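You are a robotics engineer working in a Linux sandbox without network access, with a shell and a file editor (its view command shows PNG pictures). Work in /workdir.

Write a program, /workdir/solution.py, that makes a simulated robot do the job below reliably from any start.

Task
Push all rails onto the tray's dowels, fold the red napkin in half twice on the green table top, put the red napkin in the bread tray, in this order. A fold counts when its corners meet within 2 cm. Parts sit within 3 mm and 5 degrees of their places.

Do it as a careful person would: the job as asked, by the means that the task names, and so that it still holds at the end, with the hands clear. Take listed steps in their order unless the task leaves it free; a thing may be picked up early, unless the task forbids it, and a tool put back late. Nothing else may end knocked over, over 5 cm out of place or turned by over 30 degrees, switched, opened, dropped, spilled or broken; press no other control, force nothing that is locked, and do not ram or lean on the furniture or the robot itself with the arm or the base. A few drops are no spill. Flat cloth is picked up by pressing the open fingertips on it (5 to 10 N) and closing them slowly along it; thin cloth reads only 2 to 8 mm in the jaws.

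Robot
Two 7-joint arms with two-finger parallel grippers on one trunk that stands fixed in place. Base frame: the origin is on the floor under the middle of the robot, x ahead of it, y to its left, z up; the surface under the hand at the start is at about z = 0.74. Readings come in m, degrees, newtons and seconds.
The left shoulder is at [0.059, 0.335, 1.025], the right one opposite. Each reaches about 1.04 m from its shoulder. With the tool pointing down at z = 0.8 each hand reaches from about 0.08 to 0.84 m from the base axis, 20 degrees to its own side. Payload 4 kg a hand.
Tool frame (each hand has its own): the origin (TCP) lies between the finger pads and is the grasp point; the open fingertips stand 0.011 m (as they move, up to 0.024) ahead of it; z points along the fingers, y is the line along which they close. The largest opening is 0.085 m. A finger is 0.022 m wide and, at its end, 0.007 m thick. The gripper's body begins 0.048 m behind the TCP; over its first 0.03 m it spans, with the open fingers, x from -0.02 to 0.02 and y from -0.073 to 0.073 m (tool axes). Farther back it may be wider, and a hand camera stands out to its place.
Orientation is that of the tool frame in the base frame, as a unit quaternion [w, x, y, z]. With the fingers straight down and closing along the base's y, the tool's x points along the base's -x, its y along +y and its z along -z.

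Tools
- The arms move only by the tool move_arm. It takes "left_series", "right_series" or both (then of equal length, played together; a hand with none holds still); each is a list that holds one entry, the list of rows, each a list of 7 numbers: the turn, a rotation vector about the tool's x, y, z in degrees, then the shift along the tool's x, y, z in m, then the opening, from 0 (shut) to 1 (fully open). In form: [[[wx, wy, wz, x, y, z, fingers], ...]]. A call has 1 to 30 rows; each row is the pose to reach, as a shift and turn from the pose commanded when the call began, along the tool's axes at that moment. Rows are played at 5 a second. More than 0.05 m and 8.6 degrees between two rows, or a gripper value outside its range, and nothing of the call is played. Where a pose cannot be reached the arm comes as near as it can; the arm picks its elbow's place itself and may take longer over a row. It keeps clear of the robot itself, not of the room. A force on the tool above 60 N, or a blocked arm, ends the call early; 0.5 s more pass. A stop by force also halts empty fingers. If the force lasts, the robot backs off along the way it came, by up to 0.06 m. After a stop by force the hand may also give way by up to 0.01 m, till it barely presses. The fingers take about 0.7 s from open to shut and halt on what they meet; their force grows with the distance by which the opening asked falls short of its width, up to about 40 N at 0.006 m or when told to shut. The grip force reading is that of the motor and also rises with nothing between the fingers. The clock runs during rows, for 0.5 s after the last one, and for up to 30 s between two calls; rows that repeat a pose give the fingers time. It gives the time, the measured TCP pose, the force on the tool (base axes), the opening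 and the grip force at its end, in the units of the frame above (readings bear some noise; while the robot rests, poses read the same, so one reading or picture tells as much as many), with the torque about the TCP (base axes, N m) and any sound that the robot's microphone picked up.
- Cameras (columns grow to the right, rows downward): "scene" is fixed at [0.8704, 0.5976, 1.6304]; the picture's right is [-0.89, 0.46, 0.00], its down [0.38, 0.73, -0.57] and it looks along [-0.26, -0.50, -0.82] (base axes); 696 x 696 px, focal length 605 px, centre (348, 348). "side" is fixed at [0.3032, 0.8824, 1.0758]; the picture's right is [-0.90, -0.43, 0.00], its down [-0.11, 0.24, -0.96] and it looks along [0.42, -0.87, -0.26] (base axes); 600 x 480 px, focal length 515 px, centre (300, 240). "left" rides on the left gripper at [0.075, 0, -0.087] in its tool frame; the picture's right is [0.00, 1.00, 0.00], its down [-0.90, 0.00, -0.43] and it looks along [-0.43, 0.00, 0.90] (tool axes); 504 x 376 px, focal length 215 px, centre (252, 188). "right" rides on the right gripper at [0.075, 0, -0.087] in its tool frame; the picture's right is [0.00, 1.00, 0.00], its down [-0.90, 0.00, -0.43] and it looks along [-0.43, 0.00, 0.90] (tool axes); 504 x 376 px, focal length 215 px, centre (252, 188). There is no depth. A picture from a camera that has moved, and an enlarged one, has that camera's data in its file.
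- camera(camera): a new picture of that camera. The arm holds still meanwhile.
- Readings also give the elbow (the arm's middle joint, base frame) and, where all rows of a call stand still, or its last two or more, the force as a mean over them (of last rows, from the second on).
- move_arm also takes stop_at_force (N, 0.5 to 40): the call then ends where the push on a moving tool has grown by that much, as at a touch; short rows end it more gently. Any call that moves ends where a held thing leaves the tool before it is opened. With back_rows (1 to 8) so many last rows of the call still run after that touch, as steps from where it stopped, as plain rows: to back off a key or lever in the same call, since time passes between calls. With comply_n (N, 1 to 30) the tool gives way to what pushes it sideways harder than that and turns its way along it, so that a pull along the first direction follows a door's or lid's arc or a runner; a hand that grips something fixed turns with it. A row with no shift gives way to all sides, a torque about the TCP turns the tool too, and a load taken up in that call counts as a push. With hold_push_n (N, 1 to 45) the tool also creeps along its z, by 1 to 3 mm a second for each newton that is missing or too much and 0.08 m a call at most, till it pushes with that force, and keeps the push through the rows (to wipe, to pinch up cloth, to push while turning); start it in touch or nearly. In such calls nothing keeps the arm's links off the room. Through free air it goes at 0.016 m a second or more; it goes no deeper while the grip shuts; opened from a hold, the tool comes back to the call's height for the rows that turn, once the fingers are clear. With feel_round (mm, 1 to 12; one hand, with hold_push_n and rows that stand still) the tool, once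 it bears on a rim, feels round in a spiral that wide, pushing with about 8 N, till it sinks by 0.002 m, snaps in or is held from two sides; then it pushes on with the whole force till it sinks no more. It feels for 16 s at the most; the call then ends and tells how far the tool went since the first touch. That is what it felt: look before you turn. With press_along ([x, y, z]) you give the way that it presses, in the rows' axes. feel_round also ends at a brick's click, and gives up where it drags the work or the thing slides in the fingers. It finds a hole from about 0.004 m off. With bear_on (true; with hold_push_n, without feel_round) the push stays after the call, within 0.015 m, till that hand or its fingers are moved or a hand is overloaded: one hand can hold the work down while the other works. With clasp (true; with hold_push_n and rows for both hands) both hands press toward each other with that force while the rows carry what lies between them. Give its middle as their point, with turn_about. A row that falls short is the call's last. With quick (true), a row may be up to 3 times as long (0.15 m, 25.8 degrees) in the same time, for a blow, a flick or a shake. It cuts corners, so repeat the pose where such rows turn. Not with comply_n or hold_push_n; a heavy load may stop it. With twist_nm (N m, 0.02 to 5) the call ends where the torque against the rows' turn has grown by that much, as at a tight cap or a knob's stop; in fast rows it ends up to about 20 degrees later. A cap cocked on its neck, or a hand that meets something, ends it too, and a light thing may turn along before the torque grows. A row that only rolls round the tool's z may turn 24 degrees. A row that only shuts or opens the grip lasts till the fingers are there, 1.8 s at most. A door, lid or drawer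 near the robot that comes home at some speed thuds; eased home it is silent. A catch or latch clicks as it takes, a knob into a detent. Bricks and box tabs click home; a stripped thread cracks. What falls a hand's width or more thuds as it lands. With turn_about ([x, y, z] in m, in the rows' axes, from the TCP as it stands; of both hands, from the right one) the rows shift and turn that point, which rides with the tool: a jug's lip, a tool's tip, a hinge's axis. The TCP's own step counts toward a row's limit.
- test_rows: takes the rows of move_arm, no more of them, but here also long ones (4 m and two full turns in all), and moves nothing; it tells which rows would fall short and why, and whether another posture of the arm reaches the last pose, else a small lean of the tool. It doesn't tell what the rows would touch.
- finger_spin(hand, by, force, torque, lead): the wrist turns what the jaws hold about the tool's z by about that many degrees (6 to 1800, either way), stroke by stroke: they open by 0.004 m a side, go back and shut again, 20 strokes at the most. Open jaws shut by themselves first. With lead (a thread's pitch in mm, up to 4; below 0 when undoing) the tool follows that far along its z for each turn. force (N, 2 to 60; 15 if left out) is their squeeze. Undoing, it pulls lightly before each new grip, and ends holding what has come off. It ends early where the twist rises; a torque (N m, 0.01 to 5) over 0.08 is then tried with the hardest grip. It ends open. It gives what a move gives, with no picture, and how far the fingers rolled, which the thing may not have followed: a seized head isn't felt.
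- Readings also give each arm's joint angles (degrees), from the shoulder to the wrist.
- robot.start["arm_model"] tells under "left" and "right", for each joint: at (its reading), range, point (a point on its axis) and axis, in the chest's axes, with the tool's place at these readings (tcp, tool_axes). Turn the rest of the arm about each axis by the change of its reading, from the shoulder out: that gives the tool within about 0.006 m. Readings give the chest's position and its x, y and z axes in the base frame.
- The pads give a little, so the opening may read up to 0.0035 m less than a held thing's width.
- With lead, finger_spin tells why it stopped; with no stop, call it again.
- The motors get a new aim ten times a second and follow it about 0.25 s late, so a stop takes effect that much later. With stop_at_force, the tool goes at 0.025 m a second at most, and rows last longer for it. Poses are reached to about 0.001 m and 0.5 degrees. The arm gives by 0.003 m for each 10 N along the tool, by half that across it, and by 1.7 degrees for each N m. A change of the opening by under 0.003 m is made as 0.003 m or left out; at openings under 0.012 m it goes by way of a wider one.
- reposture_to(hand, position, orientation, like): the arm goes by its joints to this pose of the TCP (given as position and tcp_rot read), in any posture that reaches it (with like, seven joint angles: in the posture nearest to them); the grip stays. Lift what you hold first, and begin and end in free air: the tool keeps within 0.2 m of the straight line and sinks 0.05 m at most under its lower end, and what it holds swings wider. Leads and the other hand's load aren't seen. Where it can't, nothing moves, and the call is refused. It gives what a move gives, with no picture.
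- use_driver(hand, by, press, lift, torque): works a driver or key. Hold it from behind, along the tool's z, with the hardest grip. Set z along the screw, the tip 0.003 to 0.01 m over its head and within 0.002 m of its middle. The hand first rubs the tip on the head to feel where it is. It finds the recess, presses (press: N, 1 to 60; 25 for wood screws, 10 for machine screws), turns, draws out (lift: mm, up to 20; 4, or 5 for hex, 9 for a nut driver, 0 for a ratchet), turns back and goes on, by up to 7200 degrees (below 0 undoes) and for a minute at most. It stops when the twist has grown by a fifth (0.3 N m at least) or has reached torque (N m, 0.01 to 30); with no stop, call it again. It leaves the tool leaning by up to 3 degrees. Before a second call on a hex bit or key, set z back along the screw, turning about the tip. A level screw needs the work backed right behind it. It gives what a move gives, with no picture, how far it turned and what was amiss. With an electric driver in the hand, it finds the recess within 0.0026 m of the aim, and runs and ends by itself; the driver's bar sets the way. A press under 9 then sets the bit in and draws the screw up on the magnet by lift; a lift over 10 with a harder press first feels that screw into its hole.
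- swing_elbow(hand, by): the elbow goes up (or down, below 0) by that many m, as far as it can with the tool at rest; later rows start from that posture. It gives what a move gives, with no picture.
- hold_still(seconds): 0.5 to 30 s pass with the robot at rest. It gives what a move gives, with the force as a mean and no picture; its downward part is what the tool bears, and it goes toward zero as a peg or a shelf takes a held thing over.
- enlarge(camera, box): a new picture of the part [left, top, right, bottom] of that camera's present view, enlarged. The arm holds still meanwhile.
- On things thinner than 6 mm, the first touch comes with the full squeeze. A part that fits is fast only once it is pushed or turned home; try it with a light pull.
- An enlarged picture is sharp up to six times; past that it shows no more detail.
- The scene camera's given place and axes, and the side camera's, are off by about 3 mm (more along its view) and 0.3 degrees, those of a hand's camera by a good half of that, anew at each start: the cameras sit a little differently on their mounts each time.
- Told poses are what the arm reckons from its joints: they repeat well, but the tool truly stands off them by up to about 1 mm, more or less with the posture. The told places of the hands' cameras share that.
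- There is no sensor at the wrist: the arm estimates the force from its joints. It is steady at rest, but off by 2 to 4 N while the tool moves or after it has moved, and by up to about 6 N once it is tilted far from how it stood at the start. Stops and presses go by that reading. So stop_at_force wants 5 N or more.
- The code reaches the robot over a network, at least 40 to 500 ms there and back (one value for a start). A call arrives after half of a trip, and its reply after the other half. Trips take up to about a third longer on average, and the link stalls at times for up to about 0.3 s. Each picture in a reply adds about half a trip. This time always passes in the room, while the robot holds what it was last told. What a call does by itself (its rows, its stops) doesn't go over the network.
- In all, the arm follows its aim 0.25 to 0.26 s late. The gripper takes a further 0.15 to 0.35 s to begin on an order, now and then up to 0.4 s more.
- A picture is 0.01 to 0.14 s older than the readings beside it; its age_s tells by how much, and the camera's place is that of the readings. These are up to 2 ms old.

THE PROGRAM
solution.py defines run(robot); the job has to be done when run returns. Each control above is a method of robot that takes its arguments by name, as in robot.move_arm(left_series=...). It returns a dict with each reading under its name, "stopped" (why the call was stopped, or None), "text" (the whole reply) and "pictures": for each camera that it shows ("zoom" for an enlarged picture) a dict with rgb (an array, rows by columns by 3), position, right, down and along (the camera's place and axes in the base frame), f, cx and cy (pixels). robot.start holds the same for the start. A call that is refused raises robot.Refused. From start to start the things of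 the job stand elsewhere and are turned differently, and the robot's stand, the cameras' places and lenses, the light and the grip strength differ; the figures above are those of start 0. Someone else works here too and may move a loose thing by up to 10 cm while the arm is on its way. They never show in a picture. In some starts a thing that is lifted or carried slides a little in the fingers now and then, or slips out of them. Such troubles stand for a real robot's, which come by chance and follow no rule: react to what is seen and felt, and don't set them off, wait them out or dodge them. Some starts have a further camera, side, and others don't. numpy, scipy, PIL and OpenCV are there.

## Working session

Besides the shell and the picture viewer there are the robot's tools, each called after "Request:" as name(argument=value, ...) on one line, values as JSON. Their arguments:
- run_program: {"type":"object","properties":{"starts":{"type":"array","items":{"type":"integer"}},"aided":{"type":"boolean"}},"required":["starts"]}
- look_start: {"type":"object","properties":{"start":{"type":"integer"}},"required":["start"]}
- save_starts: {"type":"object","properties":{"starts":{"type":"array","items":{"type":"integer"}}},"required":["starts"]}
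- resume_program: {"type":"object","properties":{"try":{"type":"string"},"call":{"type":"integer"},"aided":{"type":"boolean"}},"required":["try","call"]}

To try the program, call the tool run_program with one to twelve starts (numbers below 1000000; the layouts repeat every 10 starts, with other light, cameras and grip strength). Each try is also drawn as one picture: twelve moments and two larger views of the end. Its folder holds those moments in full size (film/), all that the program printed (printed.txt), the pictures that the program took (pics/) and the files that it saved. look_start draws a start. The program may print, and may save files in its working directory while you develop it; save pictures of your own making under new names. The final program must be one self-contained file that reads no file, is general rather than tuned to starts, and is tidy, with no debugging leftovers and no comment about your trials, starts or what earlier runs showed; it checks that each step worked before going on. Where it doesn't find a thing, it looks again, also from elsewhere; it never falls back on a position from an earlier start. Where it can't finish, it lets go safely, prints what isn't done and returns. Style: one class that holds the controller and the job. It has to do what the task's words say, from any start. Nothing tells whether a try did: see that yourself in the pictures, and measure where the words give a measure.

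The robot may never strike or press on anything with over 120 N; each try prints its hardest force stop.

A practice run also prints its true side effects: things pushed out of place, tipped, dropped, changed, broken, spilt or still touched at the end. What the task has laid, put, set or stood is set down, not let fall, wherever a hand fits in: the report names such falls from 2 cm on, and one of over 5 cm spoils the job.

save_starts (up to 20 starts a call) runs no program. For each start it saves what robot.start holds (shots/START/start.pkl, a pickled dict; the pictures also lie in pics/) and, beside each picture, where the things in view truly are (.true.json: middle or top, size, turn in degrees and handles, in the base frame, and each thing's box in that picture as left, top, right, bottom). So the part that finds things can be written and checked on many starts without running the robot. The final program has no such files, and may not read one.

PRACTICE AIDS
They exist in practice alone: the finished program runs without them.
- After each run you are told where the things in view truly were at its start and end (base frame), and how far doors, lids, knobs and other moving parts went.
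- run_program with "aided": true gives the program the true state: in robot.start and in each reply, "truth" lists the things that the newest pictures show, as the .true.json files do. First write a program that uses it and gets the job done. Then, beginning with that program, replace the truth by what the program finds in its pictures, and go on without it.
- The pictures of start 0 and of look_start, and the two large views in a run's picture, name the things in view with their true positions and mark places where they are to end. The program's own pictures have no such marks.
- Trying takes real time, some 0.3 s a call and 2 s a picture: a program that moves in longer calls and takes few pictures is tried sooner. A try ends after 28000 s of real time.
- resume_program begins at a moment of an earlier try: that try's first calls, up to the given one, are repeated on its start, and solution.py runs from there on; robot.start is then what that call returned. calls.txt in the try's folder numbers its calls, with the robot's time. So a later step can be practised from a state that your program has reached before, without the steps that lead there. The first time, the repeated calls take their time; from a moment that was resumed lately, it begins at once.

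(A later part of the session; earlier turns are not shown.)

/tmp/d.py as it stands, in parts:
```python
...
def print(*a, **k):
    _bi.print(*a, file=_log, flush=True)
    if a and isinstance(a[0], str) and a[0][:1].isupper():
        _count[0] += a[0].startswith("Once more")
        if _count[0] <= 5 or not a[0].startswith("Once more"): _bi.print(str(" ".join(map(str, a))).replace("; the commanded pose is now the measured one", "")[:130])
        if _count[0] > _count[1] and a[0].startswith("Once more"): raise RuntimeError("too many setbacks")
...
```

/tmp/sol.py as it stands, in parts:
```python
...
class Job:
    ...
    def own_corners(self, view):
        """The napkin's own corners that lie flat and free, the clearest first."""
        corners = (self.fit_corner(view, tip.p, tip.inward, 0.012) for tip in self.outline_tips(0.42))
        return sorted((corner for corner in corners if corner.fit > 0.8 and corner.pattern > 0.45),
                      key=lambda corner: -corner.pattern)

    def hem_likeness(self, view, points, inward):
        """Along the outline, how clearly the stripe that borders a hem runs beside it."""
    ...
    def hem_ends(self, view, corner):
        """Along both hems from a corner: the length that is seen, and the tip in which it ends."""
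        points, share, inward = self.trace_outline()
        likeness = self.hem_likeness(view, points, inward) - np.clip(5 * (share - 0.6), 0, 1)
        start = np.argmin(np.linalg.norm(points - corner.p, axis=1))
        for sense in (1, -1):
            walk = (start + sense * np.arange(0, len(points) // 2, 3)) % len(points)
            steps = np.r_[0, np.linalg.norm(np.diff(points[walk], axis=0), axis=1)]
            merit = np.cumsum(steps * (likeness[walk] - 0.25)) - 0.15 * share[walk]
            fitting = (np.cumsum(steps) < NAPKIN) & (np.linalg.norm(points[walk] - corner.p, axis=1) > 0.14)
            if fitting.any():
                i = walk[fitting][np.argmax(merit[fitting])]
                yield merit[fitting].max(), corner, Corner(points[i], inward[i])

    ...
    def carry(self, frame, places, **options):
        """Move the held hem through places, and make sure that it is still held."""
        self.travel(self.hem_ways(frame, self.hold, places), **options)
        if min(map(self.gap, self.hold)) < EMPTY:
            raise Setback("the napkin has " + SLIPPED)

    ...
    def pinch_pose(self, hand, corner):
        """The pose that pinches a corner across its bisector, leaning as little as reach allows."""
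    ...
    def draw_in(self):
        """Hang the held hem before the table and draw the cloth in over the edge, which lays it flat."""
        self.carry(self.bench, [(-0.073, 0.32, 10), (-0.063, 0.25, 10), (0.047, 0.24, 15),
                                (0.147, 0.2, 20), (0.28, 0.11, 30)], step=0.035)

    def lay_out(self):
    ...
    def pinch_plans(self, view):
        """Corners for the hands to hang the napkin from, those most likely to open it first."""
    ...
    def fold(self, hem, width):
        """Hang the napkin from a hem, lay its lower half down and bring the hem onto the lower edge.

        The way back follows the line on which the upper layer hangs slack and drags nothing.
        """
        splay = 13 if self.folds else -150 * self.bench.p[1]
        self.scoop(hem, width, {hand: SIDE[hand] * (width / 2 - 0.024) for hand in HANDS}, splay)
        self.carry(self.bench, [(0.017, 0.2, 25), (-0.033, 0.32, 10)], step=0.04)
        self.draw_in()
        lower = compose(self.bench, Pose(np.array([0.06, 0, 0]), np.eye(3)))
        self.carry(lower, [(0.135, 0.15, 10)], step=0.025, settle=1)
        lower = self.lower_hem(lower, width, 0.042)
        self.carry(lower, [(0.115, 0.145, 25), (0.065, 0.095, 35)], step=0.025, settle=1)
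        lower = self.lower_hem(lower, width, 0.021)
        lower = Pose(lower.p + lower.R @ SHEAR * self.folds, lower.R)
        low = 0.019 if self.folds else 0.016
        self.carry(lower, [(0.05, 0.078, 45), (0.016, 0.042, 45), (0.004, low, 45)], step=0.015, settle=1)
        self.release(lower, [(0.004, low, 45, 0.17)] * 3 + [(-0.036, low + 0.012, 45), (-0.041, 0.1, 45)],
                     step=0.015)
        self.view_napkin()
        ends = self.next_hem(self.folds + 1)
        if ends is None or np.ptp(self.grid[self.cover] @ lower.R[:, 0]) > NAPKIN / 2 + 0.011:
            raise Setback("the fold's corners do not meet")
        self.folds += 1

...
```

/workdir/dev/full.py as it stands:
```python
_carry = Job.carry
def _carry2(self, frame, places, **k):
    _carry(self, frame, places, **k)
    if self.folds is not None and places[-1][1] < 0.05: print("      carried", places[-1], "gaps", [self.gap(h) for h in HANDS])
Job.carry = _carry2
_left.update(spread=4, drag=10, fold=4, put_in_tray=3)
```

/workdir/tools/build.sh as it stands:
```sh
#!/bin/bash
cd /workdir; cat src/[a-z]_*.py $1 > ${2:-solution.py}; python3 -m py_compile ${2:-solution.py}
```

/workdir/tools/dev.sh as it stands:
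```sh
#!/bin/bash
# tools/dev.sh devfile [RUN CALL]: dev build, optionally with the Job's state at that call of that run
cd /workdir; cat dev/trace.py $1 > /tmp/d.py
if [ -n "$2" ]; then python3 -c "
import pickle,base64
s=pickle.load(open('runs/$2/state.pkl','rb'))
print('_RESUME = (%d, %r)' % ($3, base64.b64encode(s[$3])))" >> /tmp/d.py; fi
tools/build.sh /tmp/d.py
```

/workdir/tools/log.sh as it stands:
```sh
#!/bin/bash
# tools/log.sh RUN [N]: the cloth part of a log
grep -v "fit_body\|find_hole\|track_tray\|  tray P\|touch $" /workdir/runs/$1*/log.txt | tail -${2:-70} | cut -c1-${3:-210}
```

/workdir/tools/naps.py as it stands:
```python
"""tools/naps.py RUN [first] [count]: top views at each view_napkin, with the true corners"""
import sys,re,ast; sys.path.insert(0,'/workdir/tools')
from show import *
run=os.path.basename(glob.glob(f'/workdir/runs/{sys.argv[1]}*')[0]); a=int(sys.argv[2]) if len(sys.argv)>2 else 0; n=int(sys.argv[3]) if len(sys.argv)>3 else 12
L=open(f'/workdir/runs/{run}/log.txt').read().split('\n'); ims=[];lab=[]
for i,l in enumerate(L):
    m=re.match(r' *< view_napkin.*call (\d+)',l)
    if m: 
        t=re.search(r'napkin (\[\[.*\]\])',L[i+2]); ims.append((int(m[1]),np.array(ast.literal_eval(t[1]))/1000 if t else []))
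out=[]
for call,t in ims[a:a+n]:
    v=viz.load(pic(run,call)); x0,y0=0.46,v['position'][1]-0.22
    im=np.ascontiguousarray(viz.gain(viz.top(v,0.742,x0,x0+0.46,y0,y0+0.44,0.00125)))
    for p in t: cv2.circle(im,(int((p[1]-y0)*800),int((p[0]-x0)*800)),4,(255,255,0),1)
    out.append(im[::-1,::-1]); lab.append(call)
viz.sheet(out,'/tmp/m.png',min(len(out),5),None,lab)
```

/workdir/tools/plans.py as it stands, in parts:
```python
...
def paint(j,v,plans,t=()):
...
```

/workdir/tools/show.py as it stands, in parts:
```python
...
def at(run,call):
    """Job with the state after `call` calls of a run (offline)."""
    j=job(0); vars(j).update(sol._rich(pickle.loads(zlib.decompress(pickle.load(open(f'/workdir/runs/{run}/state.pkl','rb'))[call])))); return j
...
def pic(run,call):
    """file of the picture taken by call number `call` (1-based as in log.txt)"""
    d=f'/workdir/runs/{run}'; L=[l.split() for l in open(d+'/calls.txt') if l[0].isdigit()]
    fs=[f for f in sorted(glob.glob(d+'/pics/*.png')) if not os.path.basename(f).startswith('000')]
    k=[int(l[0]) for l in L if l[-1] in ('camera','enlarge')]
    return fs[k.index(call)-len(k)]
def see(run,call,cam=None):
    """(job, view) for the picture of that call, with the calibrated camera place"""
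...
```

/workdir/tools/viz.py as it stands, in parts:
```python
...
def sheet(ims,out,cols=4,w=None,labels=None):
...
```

View /tmp/m.png

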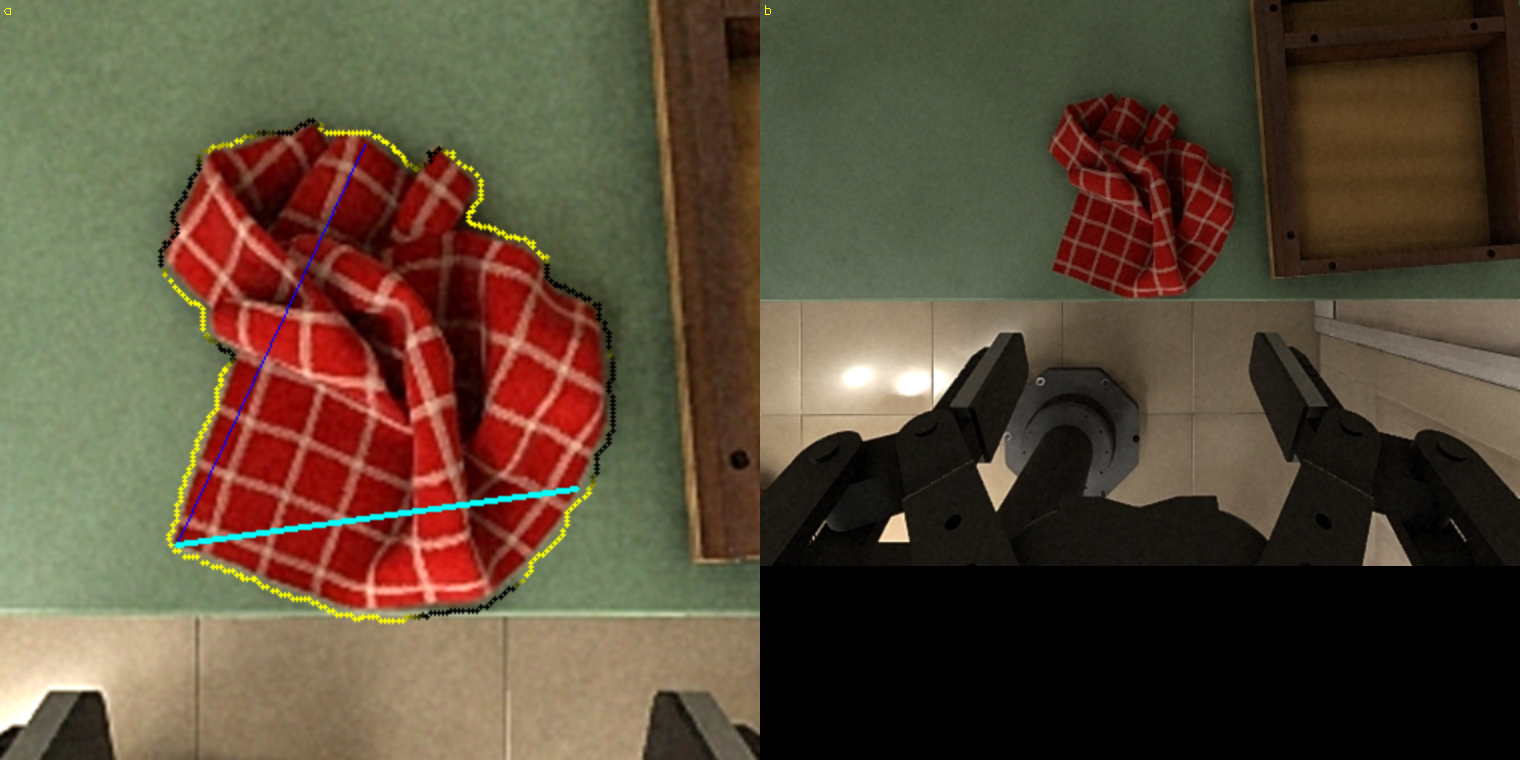

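```bash
cd /workdir && python3 - <<'E'
import re
p='src/e_cloth.py'; s=open(p).read()
s=s.replace('''        likeness = self.hem_likeness(view, points, inward) - np.clip(5 * (share - 0.6), 0, 1)
        start = np.argmin(np.linalg.norm(points - corner.p, axis=1))
        for sense in (1, -1):
            walk = (start + sense * np.arange(0, len(points) // 2, 3)) % len(points)
            steps = np.r_[0, np.linalg.norm(np.diff(points[walk], axis=0), axis=1)]
            merit = np.cumsum(steps * (likeness[walk] - 0.25)) - 0.15 * share[walk]
''','''        likeness = self.hem_likeness(view, points, inward) - np.clip(5 * (share - 0.6), 0, 1)
        start = np.argmin(np.linalg.norm(points - corner.p, axis=1))
        for sense in (1, -1):
            walk = (start + sense * np.arange(0, len(points) // 2, 3)) % len(points)
            steps = np.r_[0, np.linalg.norm(np.diff(points[walk], axis=0), axis=1)]
            notches = np.maximum.accumulate(np.maximum(share[walk] - 0.6, 0))
            merit = np.cumsum(steps * (likeness[walk] - 0.25)) - 0.15 * share[walk] - notches
''')
s=s.replace('''        self.carry(self.bench, [(-0.073, 0.32, 10), (-0.063, 0.25, 10), (0.047, 0.24, 15),
                                (0.147, 0.2, 20), (0.28, 0.11, 30)], step=0.035)
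''','''        self.carry(self.bench, [(0.0, 0.38, 0), (-0.11, 0.38, 0)], step=0.035, settle=2)
        self.carry(self.bench, [(-0.11, 0.2, 10), (0.047, 0.19, 15), (0.147, 0.17, 20), (0.28, 0.11, 30)],
                   step=0.035)
''')
s=s.replace('''        self.carry(self.bench, [(0.017, 0.2, 25), (-0.033, 0.32, 10)], step=0.04)
        self.draw_in()
''','''        self.carry(self.bench, [(0.017, 0.2, 25)], step=0.04)
        self.draw_in()
''')
open(p,'w').write(s)
E
tools/build.sh "" /tmp/sol.py; cat > /tmp/t.py <<'E'
import sys; sys.path.insert(0,'/workdir/tools')
from plans import *
ims=[]
for run,call in [('041_start24',243),('041_start24',265),('041_start24',280),('041_start24',301),('041_start24',313),('041_start29',230),('041_start29',251),('041_start29',283)]:
    try: j,v=see(run,call)
    except Exception as e: print(run,call,e); continue
    j.cover=at(run,call).cover
    c=j.own_corners(v); print(run,call,[(np.round(k.p,3),round(k.fit,2),round(float(k.pattern),2)) for k in c])
    for k in c:
        for m,a,b in j.hem_ends(v,k): print('   ',round(m,3),np.round(b.p,3), j.pinch_pose('right',b) is not None)
    ims.append(paint(j,v,j.pinch_plans(v)))
viz.sheet(ims,'/tmp/m2.png',4,None)
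E
python3 /tmp/t.py; python3 tools/plans.py $(python3 -c "
import sys; sys.path.insert(0,'tools')
from show import *
print(pic('041_start24',243))")
```

```text
041_start24 243 [(array([ 0.538, -0.122,  0.742]), np.float64(0.89), 0.89)]
    0.046 [ 0.652 -0.33   0.74 ] True
    -0.063 [ 0.738 -0.216  0.74 ] True
041_start24 265 [(array([0.626, 0.001, 0.742]), np.float64(0.9), 0.9)]
    0.087 [ 0.762 -0.144  0.74 ] True
    0.089 [0.822 0.136 0.74 ] False
041_start24 280 [(array([ 0.627, -0.016,  0.742]), np.float64(0.91), 0.89)]
    0.09 [ 0.766 -0.154  0.74 ] True
    0.183 [0.87 0.18 0.74] False
041_start24 301 [(array([0.6  , 0.078, 0.742]), np.float64(0.82), 0.89), (array([ 0.651, -0.172,  0.742]), np.float64(0.92), 0.47)]
    0.093 [ 0.718 -0.162  0.74 ] True
    0.109 [0.876 0.06  0.74 ] True
    -0.186 [ 0.798 -0.152  0.74 ] False
    0.1 [0.662 0.09  0.74 ] True
041_start24 313 []
041_start29 230 [(array([ 0.601, -0.023,  0.742]), np.float64(0.93), 0.85)]
    0.07 [ 0.676 -0.268  0.74 ] True
    -0.019 [ 0.806 -0.11   0.74 ] True
041_start29 251 [(array([0.6  , 0.129, 0.742]), np.float64(0.89), 0.85)]
    0.115 [ 0.63  -0.132  0.74 ] True
    0.164 [0.878 0.144 0.74 ] False
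041_start29 283 [(array([0.589, 0.098, 0.742]), np.float64(0.91), 0.82)]
    0.008 [ 0.634 -0.078  0.74 ] True
    0.149 [0.868 0.068 0.74 ] True
0 max share on edge 0.71 len 0.301 [(0.93, 0.92), (0.94, 0.78)]
1 max share on edge 0.72 len 0.299 [(0.94, 0.9), (0.94, 0.73)]
2 max share on edge 0.59 len 0.316 [(0.93, 0.87), (0.91, 0.86)]
3 max share on edge 0.67 len 0.295 [(0.92, 0.87), (0.92, 0.64)]
4 max share on edge 0.59 len 0.327 [(0.9, 0.89)]
5 max share on edge 0.71 len 0.294 [(0.93, 0.93), (0.93, 0.77)]
6 max share on edge 0.70 len 0.297 [(0.89, 0.88), (0.91, 0.8)]
7 max share on edge 0.60 len 0.308 [(0.96, 0.91), (0.9, 0.57)]
8 max share on edge 0.71 len 0.300 [(0.9, 0.91), (0.91, 0.69)]
9 max share on edge 0.60 len 0.295 [(0.94, 0.89)]
```

View /tmp/m.png

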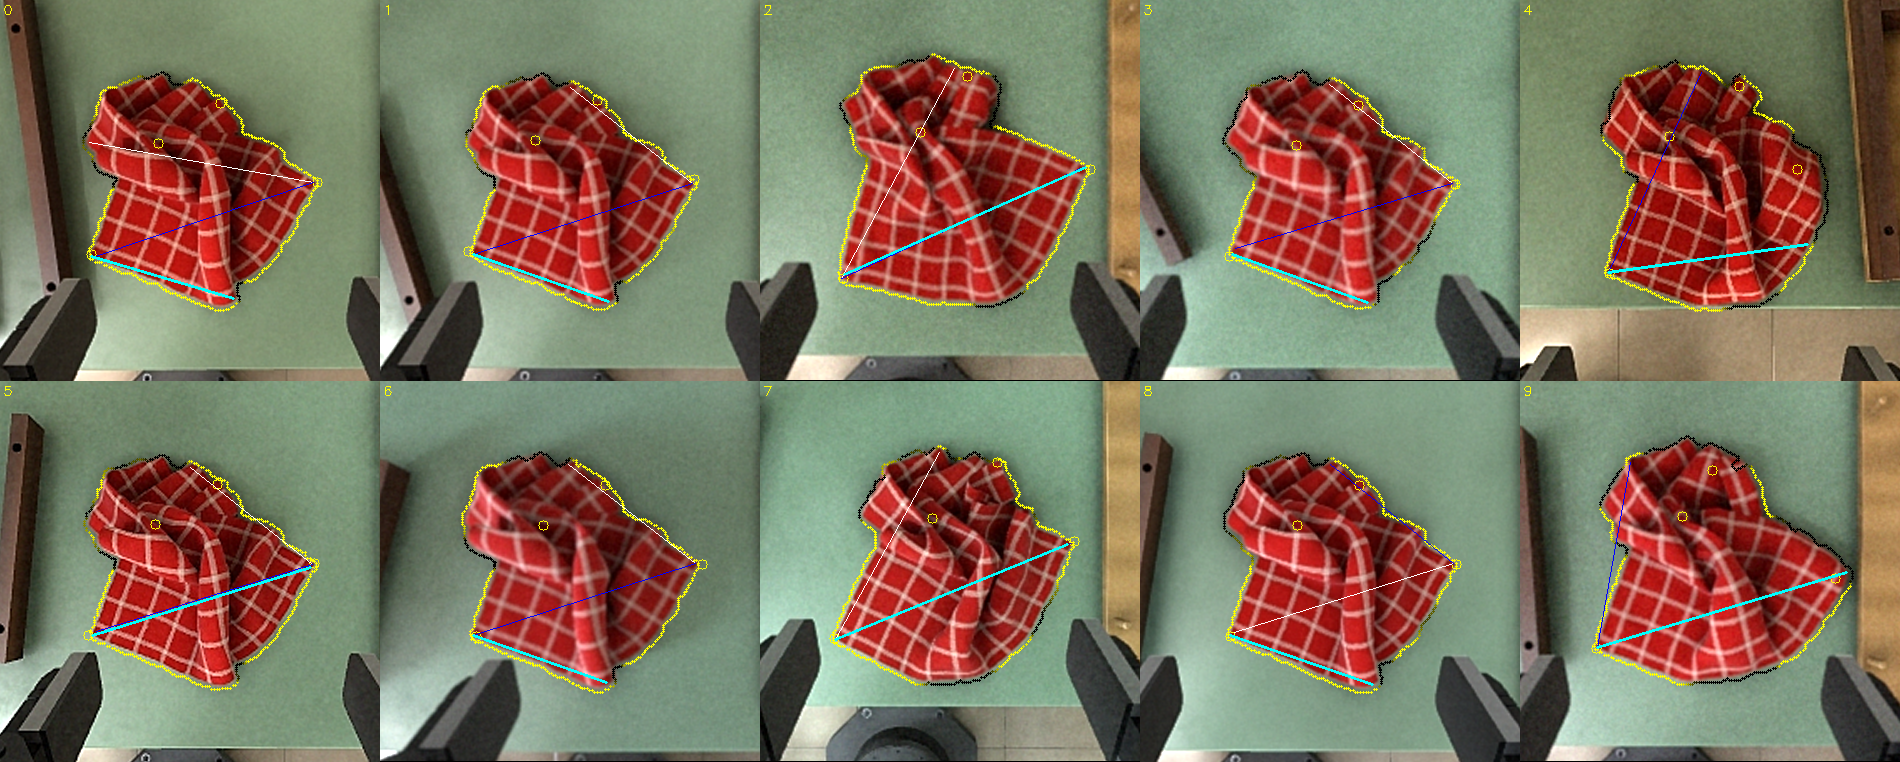

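View /tmp/m2.png

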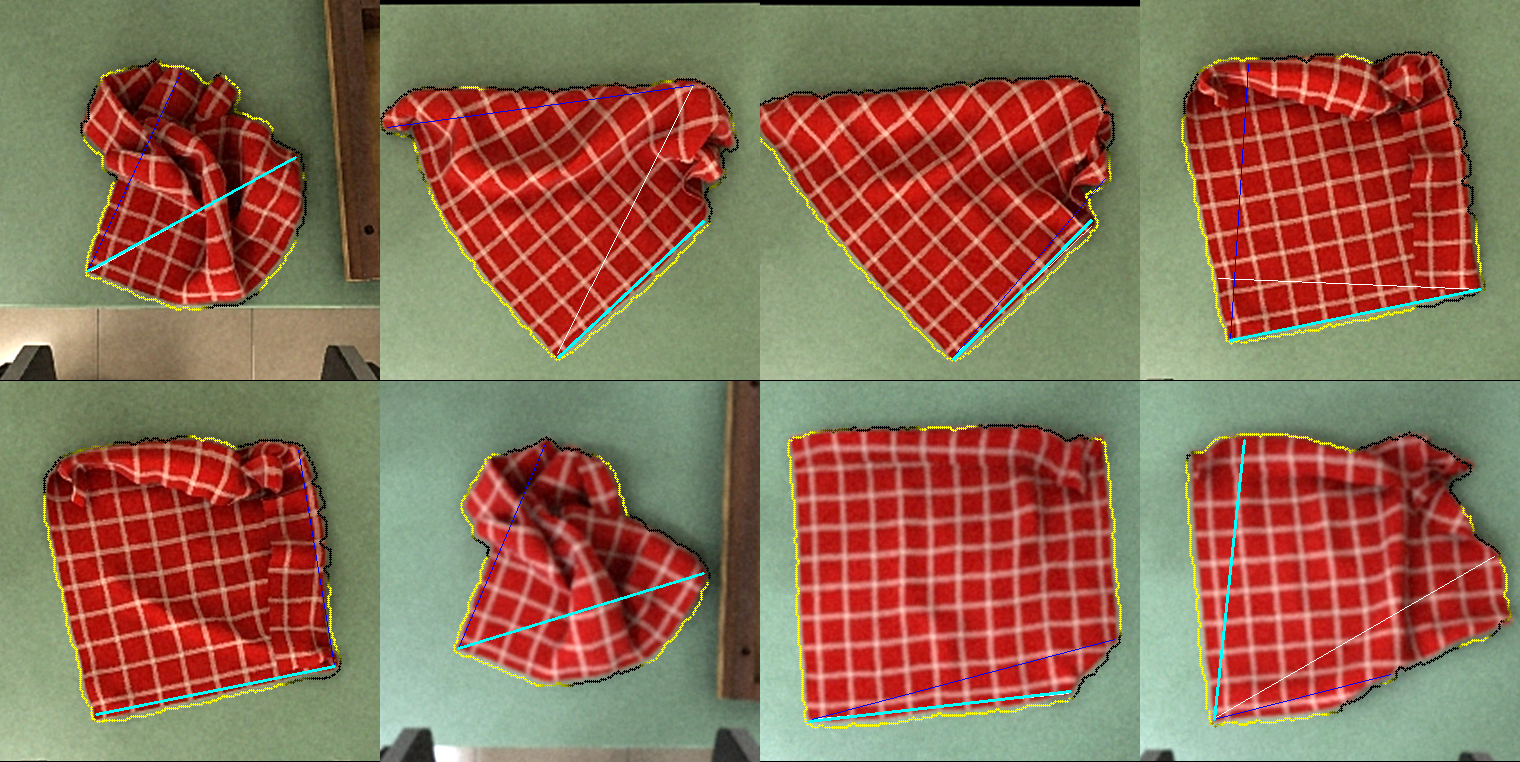

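```bash
cd /workdir && sed -i 's/- 0.15 \* share\[walk\] - notches/- 0.15 * share[walk] - 0.3 * notches/' src/e_cloth.py && tools/build.sh "" /tmp/sol.py && python3 /tmp/t.py | head -4
tools/dev.sh dev/full.py
```

```text
041_start24 243 [(array([ 0.538, -0.122,  0.742]), np.float64(0.89), 0.89)]
    0.046 [ 0.652 -0.33   0.74 ] True
    0.014 [ 0.738 -0.216  0.74 ] True
041_start24 265 [(array([0.626, 0.001, 0.742]), np.float64(0.9), 0.9)]
```

Request:
run_program(starts=[34,28], aided=true)

```text
start 34: the program ran to its end; ended at 511 s after 260 calls; force stops 0; side effects: none; picture: runs/043_start34/film.png
truly, at the start (base frame, m): short tray rail middle [0.707, -0.051, 0.755], turned -1.0 degrees; short tray rail middle [0.811, 0.026, 0.755], turned 6.0 degrees; short tray rail middle [0.693, 0.123, 0.755], turned -167.0 degrees; long tray rail middle [0.71, 0.189, 0.755], turned 0.0 degrees; long tray rail middle [0.777, 0.321, 0.755], turned 2.0 degrees; red napkin middle [0.634, -0.218, 0.755], its own corners [[0.674, -0.182, 0.741], [0.724, -0.252, 0.76], [0.641, -0.31, 0.741], [0.537, -0.122, 0.742]], 36% lying open; green table top top [0.77, -0.18, 0.74], turned -90.0 degrees; bread tray inside top [0.675, -0.515, 0.752], turned -90.0 degrees; bread tray middle [0.71, -0.515, 0.758], turned -90.0 degrees
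truly, at the end (base frame, m): short tray rail middle [0.866, -0.521, 0.767], turned -91.0 degrees; short tray rail middle [0.555, -0.516, 0.767], turned -91.0 degrees; short tray rail middle [0.795, -0.52, 0.767], turned 89.0 degrees; long tray rail middle [0.712, -0.393, 0.767], turned -1.0 degrees; long tray rail middle [0.708, -0.645, 0.767], turned -1.0 degrees; red napkin middle [0.828, -0.017, 0.751], its own corners [[0.676, 0.071, 0.754], [0.86, -0.059, 0.74], [0.804, -0.108, 0.744], [0.841, 0.152, 0.743]], 36% lying open; green table top top [0.77, -0.18, 0.74], turned -90.0 degrees; bread tray inside top [0.675, -0.518, 0.752], turned -91.0 degrees
Once more: no long rail is in view
Once more: no long rail is in view
Once more: the pinch caught no cloth
Crash e RuntimeError("dev limit on " + name)
                        ^^^^^^^^^^^^^^^^^^^^^^^^^^^^^^^^^^^^^^^^^^
RuntimeError: dev 
END call 260 t 511.1

start 28: the program ran to its end; ended at 564 s after 314 calls; force stops 0; side effects: none; picture: runs/043_start28/film.png
truly, at the start (base frame, m): short tray rail middle [0.71, 0.095, 0.755], turned 0.0 degrees; short tray rail middle [0.72, 0.144, 0.755], turned -171.0 degrees; short tray rail middle [0.688, 0.043, 0.755], turned -9.0 degrees; long tray rail middle [0.752, 0.25, 0.755], turned -5.0 degrees; long tray rail middle [0.729, 0.364, 0.755], turned 176.0 degrees; red napkin middle [0.696, -0.13, 0.758], its own corners [[0.727, -0.105, 0.741], [0.767, -0.167, 0.759], [0.688, -0.264, 0.741], [0.616, -0.038, 0.741]], 32% lying open; green table top top [0.77, -0.13, 0.74], turned -90.0 degrees; bread tray inside top [0.675, -0.465, 0.752], turned -90.0 degrees; bread tray middle [0.71, -0.465, 0.758], turned -90.0 degrees
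truly, at the end (base frame, m): short tray rail middle [0.797, -0.473, 0.767], turned -92.0 degrees; short tray rail middle [0.556, -0.463, 0.767], turned 88.0 degrees; short tray rail middle [0.868, -0.476, 0.767], turned -92.0 degrees; long tray rail middle [0.707, -0.595, 0.767], turned -2.0 degrees; long tray rail middle [0.717, -0.343, 0.767], turned 178.0 degrees; red napkin middle [0.681, -0.461, 0.755], its own corners [[0.603, -0.388, 0.753], [0.601, -0.39, 0.756], [0.602, -0.385, 0.755], [0.601, -0.385, 0.754]], 26% lying open; green table top top [0.77, -0.13, 0.74], turned -90.0 degrees; bread tray inside top [0.677, -0.468, 0.752], turned -92.0 degrees; bread tray middle [0.712, -0.47, 0.758], turned -92.0 degrees
Once more: stopped in row 10 (right hand): the held thing left the tool
Once more: stopped in row 10 (left hand): the held thing left the tool
The rails are on their dowels, and the folded napkin lies in the tray.
END call 314 t 563.5
```

```bash
cd /workdir; tools/log.sh 043_start34 75 230 | grep -v "^ *File\|^    [a-z~^ ]" | head -64; python3 tools/naps.py 043_start34
```

```text
  < rail_in_hand = (P([-0.0151  0.0001  0.0089]|[ -0.1 -30.1 179.9]), [249.1106  88.9201], view) [call 162 cpu 0.1]
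  < rail_in_hand = (P([-0.0171 -0.0001  0.0137]|[  0.  -28.6 179.8]), [249.8267  92.9273], view) [call 164 cpu 0.1]
  > push_rail (P([ 0.7198 -0.3937  0.7872]|[  -0.9  -28.6 -179.8]))  [call 168 t=287]
  < push_rail = True [call 170 cpu 0.0]
< check_slots = None [call 174 cpu 0.1]
   seated ['far', 'divider', 'near', 'right', 'left']
   true: [('s', [0.866, -0.521, 0.767], -91.0, 0), ('s', [0.555, -0.516, 0.767], -91.0, 0), ('s', [0.795, -0.52, 0.767], 89.0, 0), ('l', [0.712, -0.393, 0.767], -1.0, 0), ('l', [0.708, -0.645, 0.767], -1.0, 0)]
> put_tray_back ()  [call 174 t=297]
< measure_bench = None [call 178 cpu 0.0]
   bench P([0.5006 0.     0.74  ]|[-0.4  0.   0. ])
< view_napkin = view [call 184 cpu 0.3]
   sides [0.2106 0.2354] fill 0.74 folds None
   napkin [[674,-182,741],[724,-252,760],[641,-310,741],[537,-122,742]] open 0.36 pairs [ 88 103 132 149 214 228]
< lies_open = False [call 184 cpu 0.0]
< own_corners = (([ 0.537 -0.126  0.742], -62.8520, 0.8721, 0.82580286)) [call 184 cpu 0.1]
> spread ({left: ([ 0.537 -0.126  0.742], -62.8520, 0.8721, 0.82580286), right: ([ 0.566 -0.324  0.74 ], 67.09522, 0.0000, 0.0000)})  [call 184 t=310]
  > pinch ({left: ([ 0.537 -0.126  0.742], -62.8520, 0.8721, 0.82580286), right: ([ 0.566 -0.324  0.74 ], 67.09522, 0.0000, 0.0000)})  [call 184 t=310]
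  > lay_out ()  [call 197 t=341]
< view_napkin = view [call 203 cpu 0.1]
   sides [0.2495 0.2653] fill 0.78 folds None
   napkin [[619,56,741],[635,-85,741],[805,-105,756],[833,111,756]] open 0.49 pairs [141 171 217 221 246 279]
< lies_open = False [call 203 cpu 0.0]
< own_corners = (([0.62  0.054 0.742], -33.5483, 0.8698, 0.8426655)) [call 203 cpu 0.1]
> spread ({left: ([0.62  0.054 0.742], -33.5483, 0.8698, 0.8426655), right: ([ 0.798 -0.124  0.74 ], 76.09363, 0.0000, 0.0000)})  [call 203 t=358]
  > pinch ({left: ([0.62  0.054 0.742], -33.5483, 0.8698, 0.8426655), right: ([ 0.798 -0.124  0.74 ], 76.09363, 0.0000, 0.0000)})  [call 203 t=358]
  > lay_out ()  [call 216 t=392]
< view_napkin = view [call 224 cpu 0.1]
   sides [0.2731 0.3218] fill 0.52 folds None
   napkin [[869,144,782],[743,-102,760],[900,-139,741],[622,14,745]] open 0.45 pairs [162 168 277 281 287 317]
< lies_open = False [call 224 cpu 0.0]
< own_corners = () [call 224 cpu 0.1]
> spread ({left: ([0.626 0.016 0.74 ], 14.251986, 0.0000, 0.0000), right: ([ 0.894 -0.164  0.74 ], 175.75577, 0.0000, 0.0000)})  [call 224 t=412]
  > pinch ({left: ([0.626 0.016 0.74 ], 14.251986, 0.0000, 0.0000), right: ([ 0.894 -0.164  0.74 ], 175.75577, 0.0000, 0.0000)})  [call 224 t=412]
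  > lay_out ()  [call 238 t=456]
< view_napkin = view [call 246 cpu 0.1]
   sides [0.195  0.3086] fill 0.63 folds None
   napkin [[677,72,744],[869,-58,741],[807,-107,746],[843,152,744]] open 0.37 pairs [ 79 184 211 221 231 261]
< lies_open = False [call 246 cpu 0.0]
< own_corners = (([0.679 0.071 0.742], -18.4054, 0.9748, 0.8442154)) [call 246 cpu 0.1]
> spread ({left: ([0.679 0.071 0.742], -18.4054, 0.9748, 0.8442154), right: ([ 0.788 -0.112  0.74 ], 60.905598, 0.0000, 0.0000)})  [call 246 t=475]
  > pinch ({left: ([0.679 0.071 0.742], -18.4054, 0.9748, 0.8442154), right: ([ 0.788 -0.112  0.74 ], 60.905598, 0.0000, 0.0000)})  [call 246 t=475]
  ! pinch: the pinch caught no cloth [call 255]
! spread: the pinch caught no cloth [call 255]
Once more: the pinch caught no cloth
< view_napkin = view [call 259 cpu 0.1]
   sides [0.1918 0.3089] fill 0.63 folds None
   napkin [[676,71,754],[860,-59,740],[804,-108,744],[841,152,743]] open 0.36 pairs [ 74 184 211 220 225 262]
< lies_open = False [call 259 cpu 0.0]
< own_corners = () [call 259 cpu 0.1]
Crash e RuntimeError("dev limit on " + name)
RuntimeError: dev limit on spread

Traceback (most recent call last):
RuntimeError: dev limit on spread
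END call 260 t 511.1
```

View /tmp/m.png

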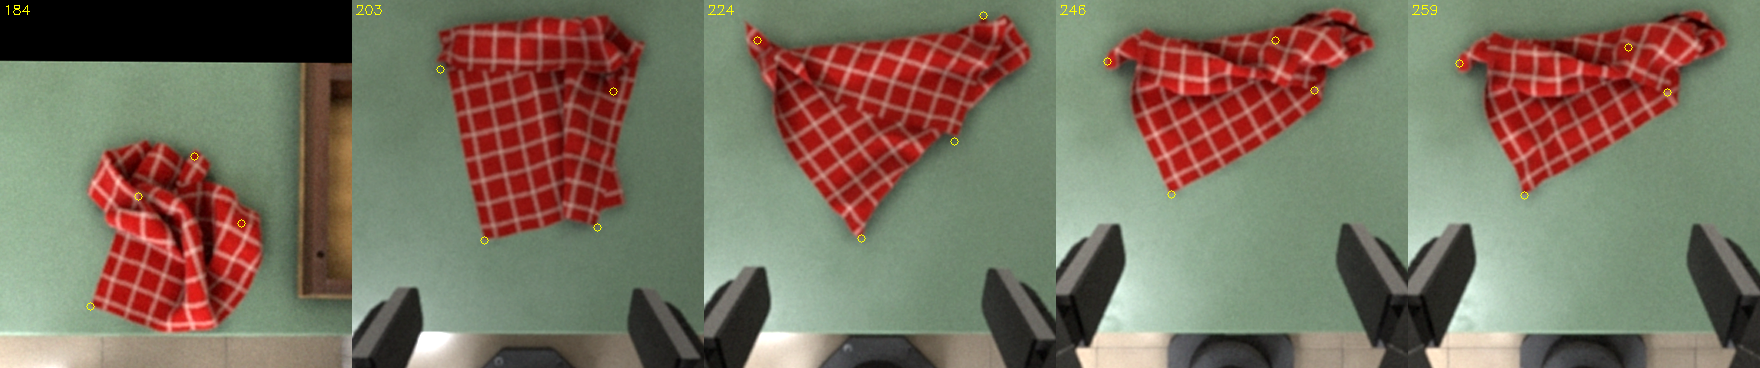

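```bash
cd /workdir && cp -r src /tmp/src_043 && grep -n "touch\|spread\|lay_out" runs/043_start28/log.txt | sed -n '/spread/,$p' | head -12 | cut -c1-200; tools/log.sh 043_start28 60 200 | sed -n '/measure_bench/,$p'; grep -n "touch" runs/043_start34/log.txt | tail -14 | tr '\n' ' '
```

```text
330:> spread ({left: ([ 0.611 -0.04   0.742], -70.4391, 0.8839, 0.88097656), right: ([ 0.681 -0.27   0.742], 104.2294, 0.9266, 0.717211)})  [call 209 t=336]
332:      [213] row 6 (left hand): touch 
333:      [216] row 6 (right hand): touch 
335:      [222] row 11 (left hand): touch 
336:  > lay_out ()  [call 222 t=370]
343:      [230] row 5 (right hand): touch 
367:      [258] row 8 (right hand): touch 
372:      [264] row 7 (right hand): touch 
398:      [293] row 8 (right hand): touch 
134:      [96] row 6 (right hand): touch  163:      [111] row 6 (left hand): touch  181:      [127] row 7 (right hand): touch  260:      [154] row 5 (left hand): touch  279:      [170] row 6 (right hand): touch  312:      [188] row 6 (left hand): touch  313:      [191] row 6 (right hand): touch  315:      [197] row 5 (left hand): touch  324:      [207] row 6 (left hand): touch  325:      [210] row 5 (right hand): touch  335:      [228] row 6 (left hand): touch  336:      [231] row 6 (right hand): touch  346:      [250] row 6 (left hand): touch  347:      [253] row 5 (right hand): touch  
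```

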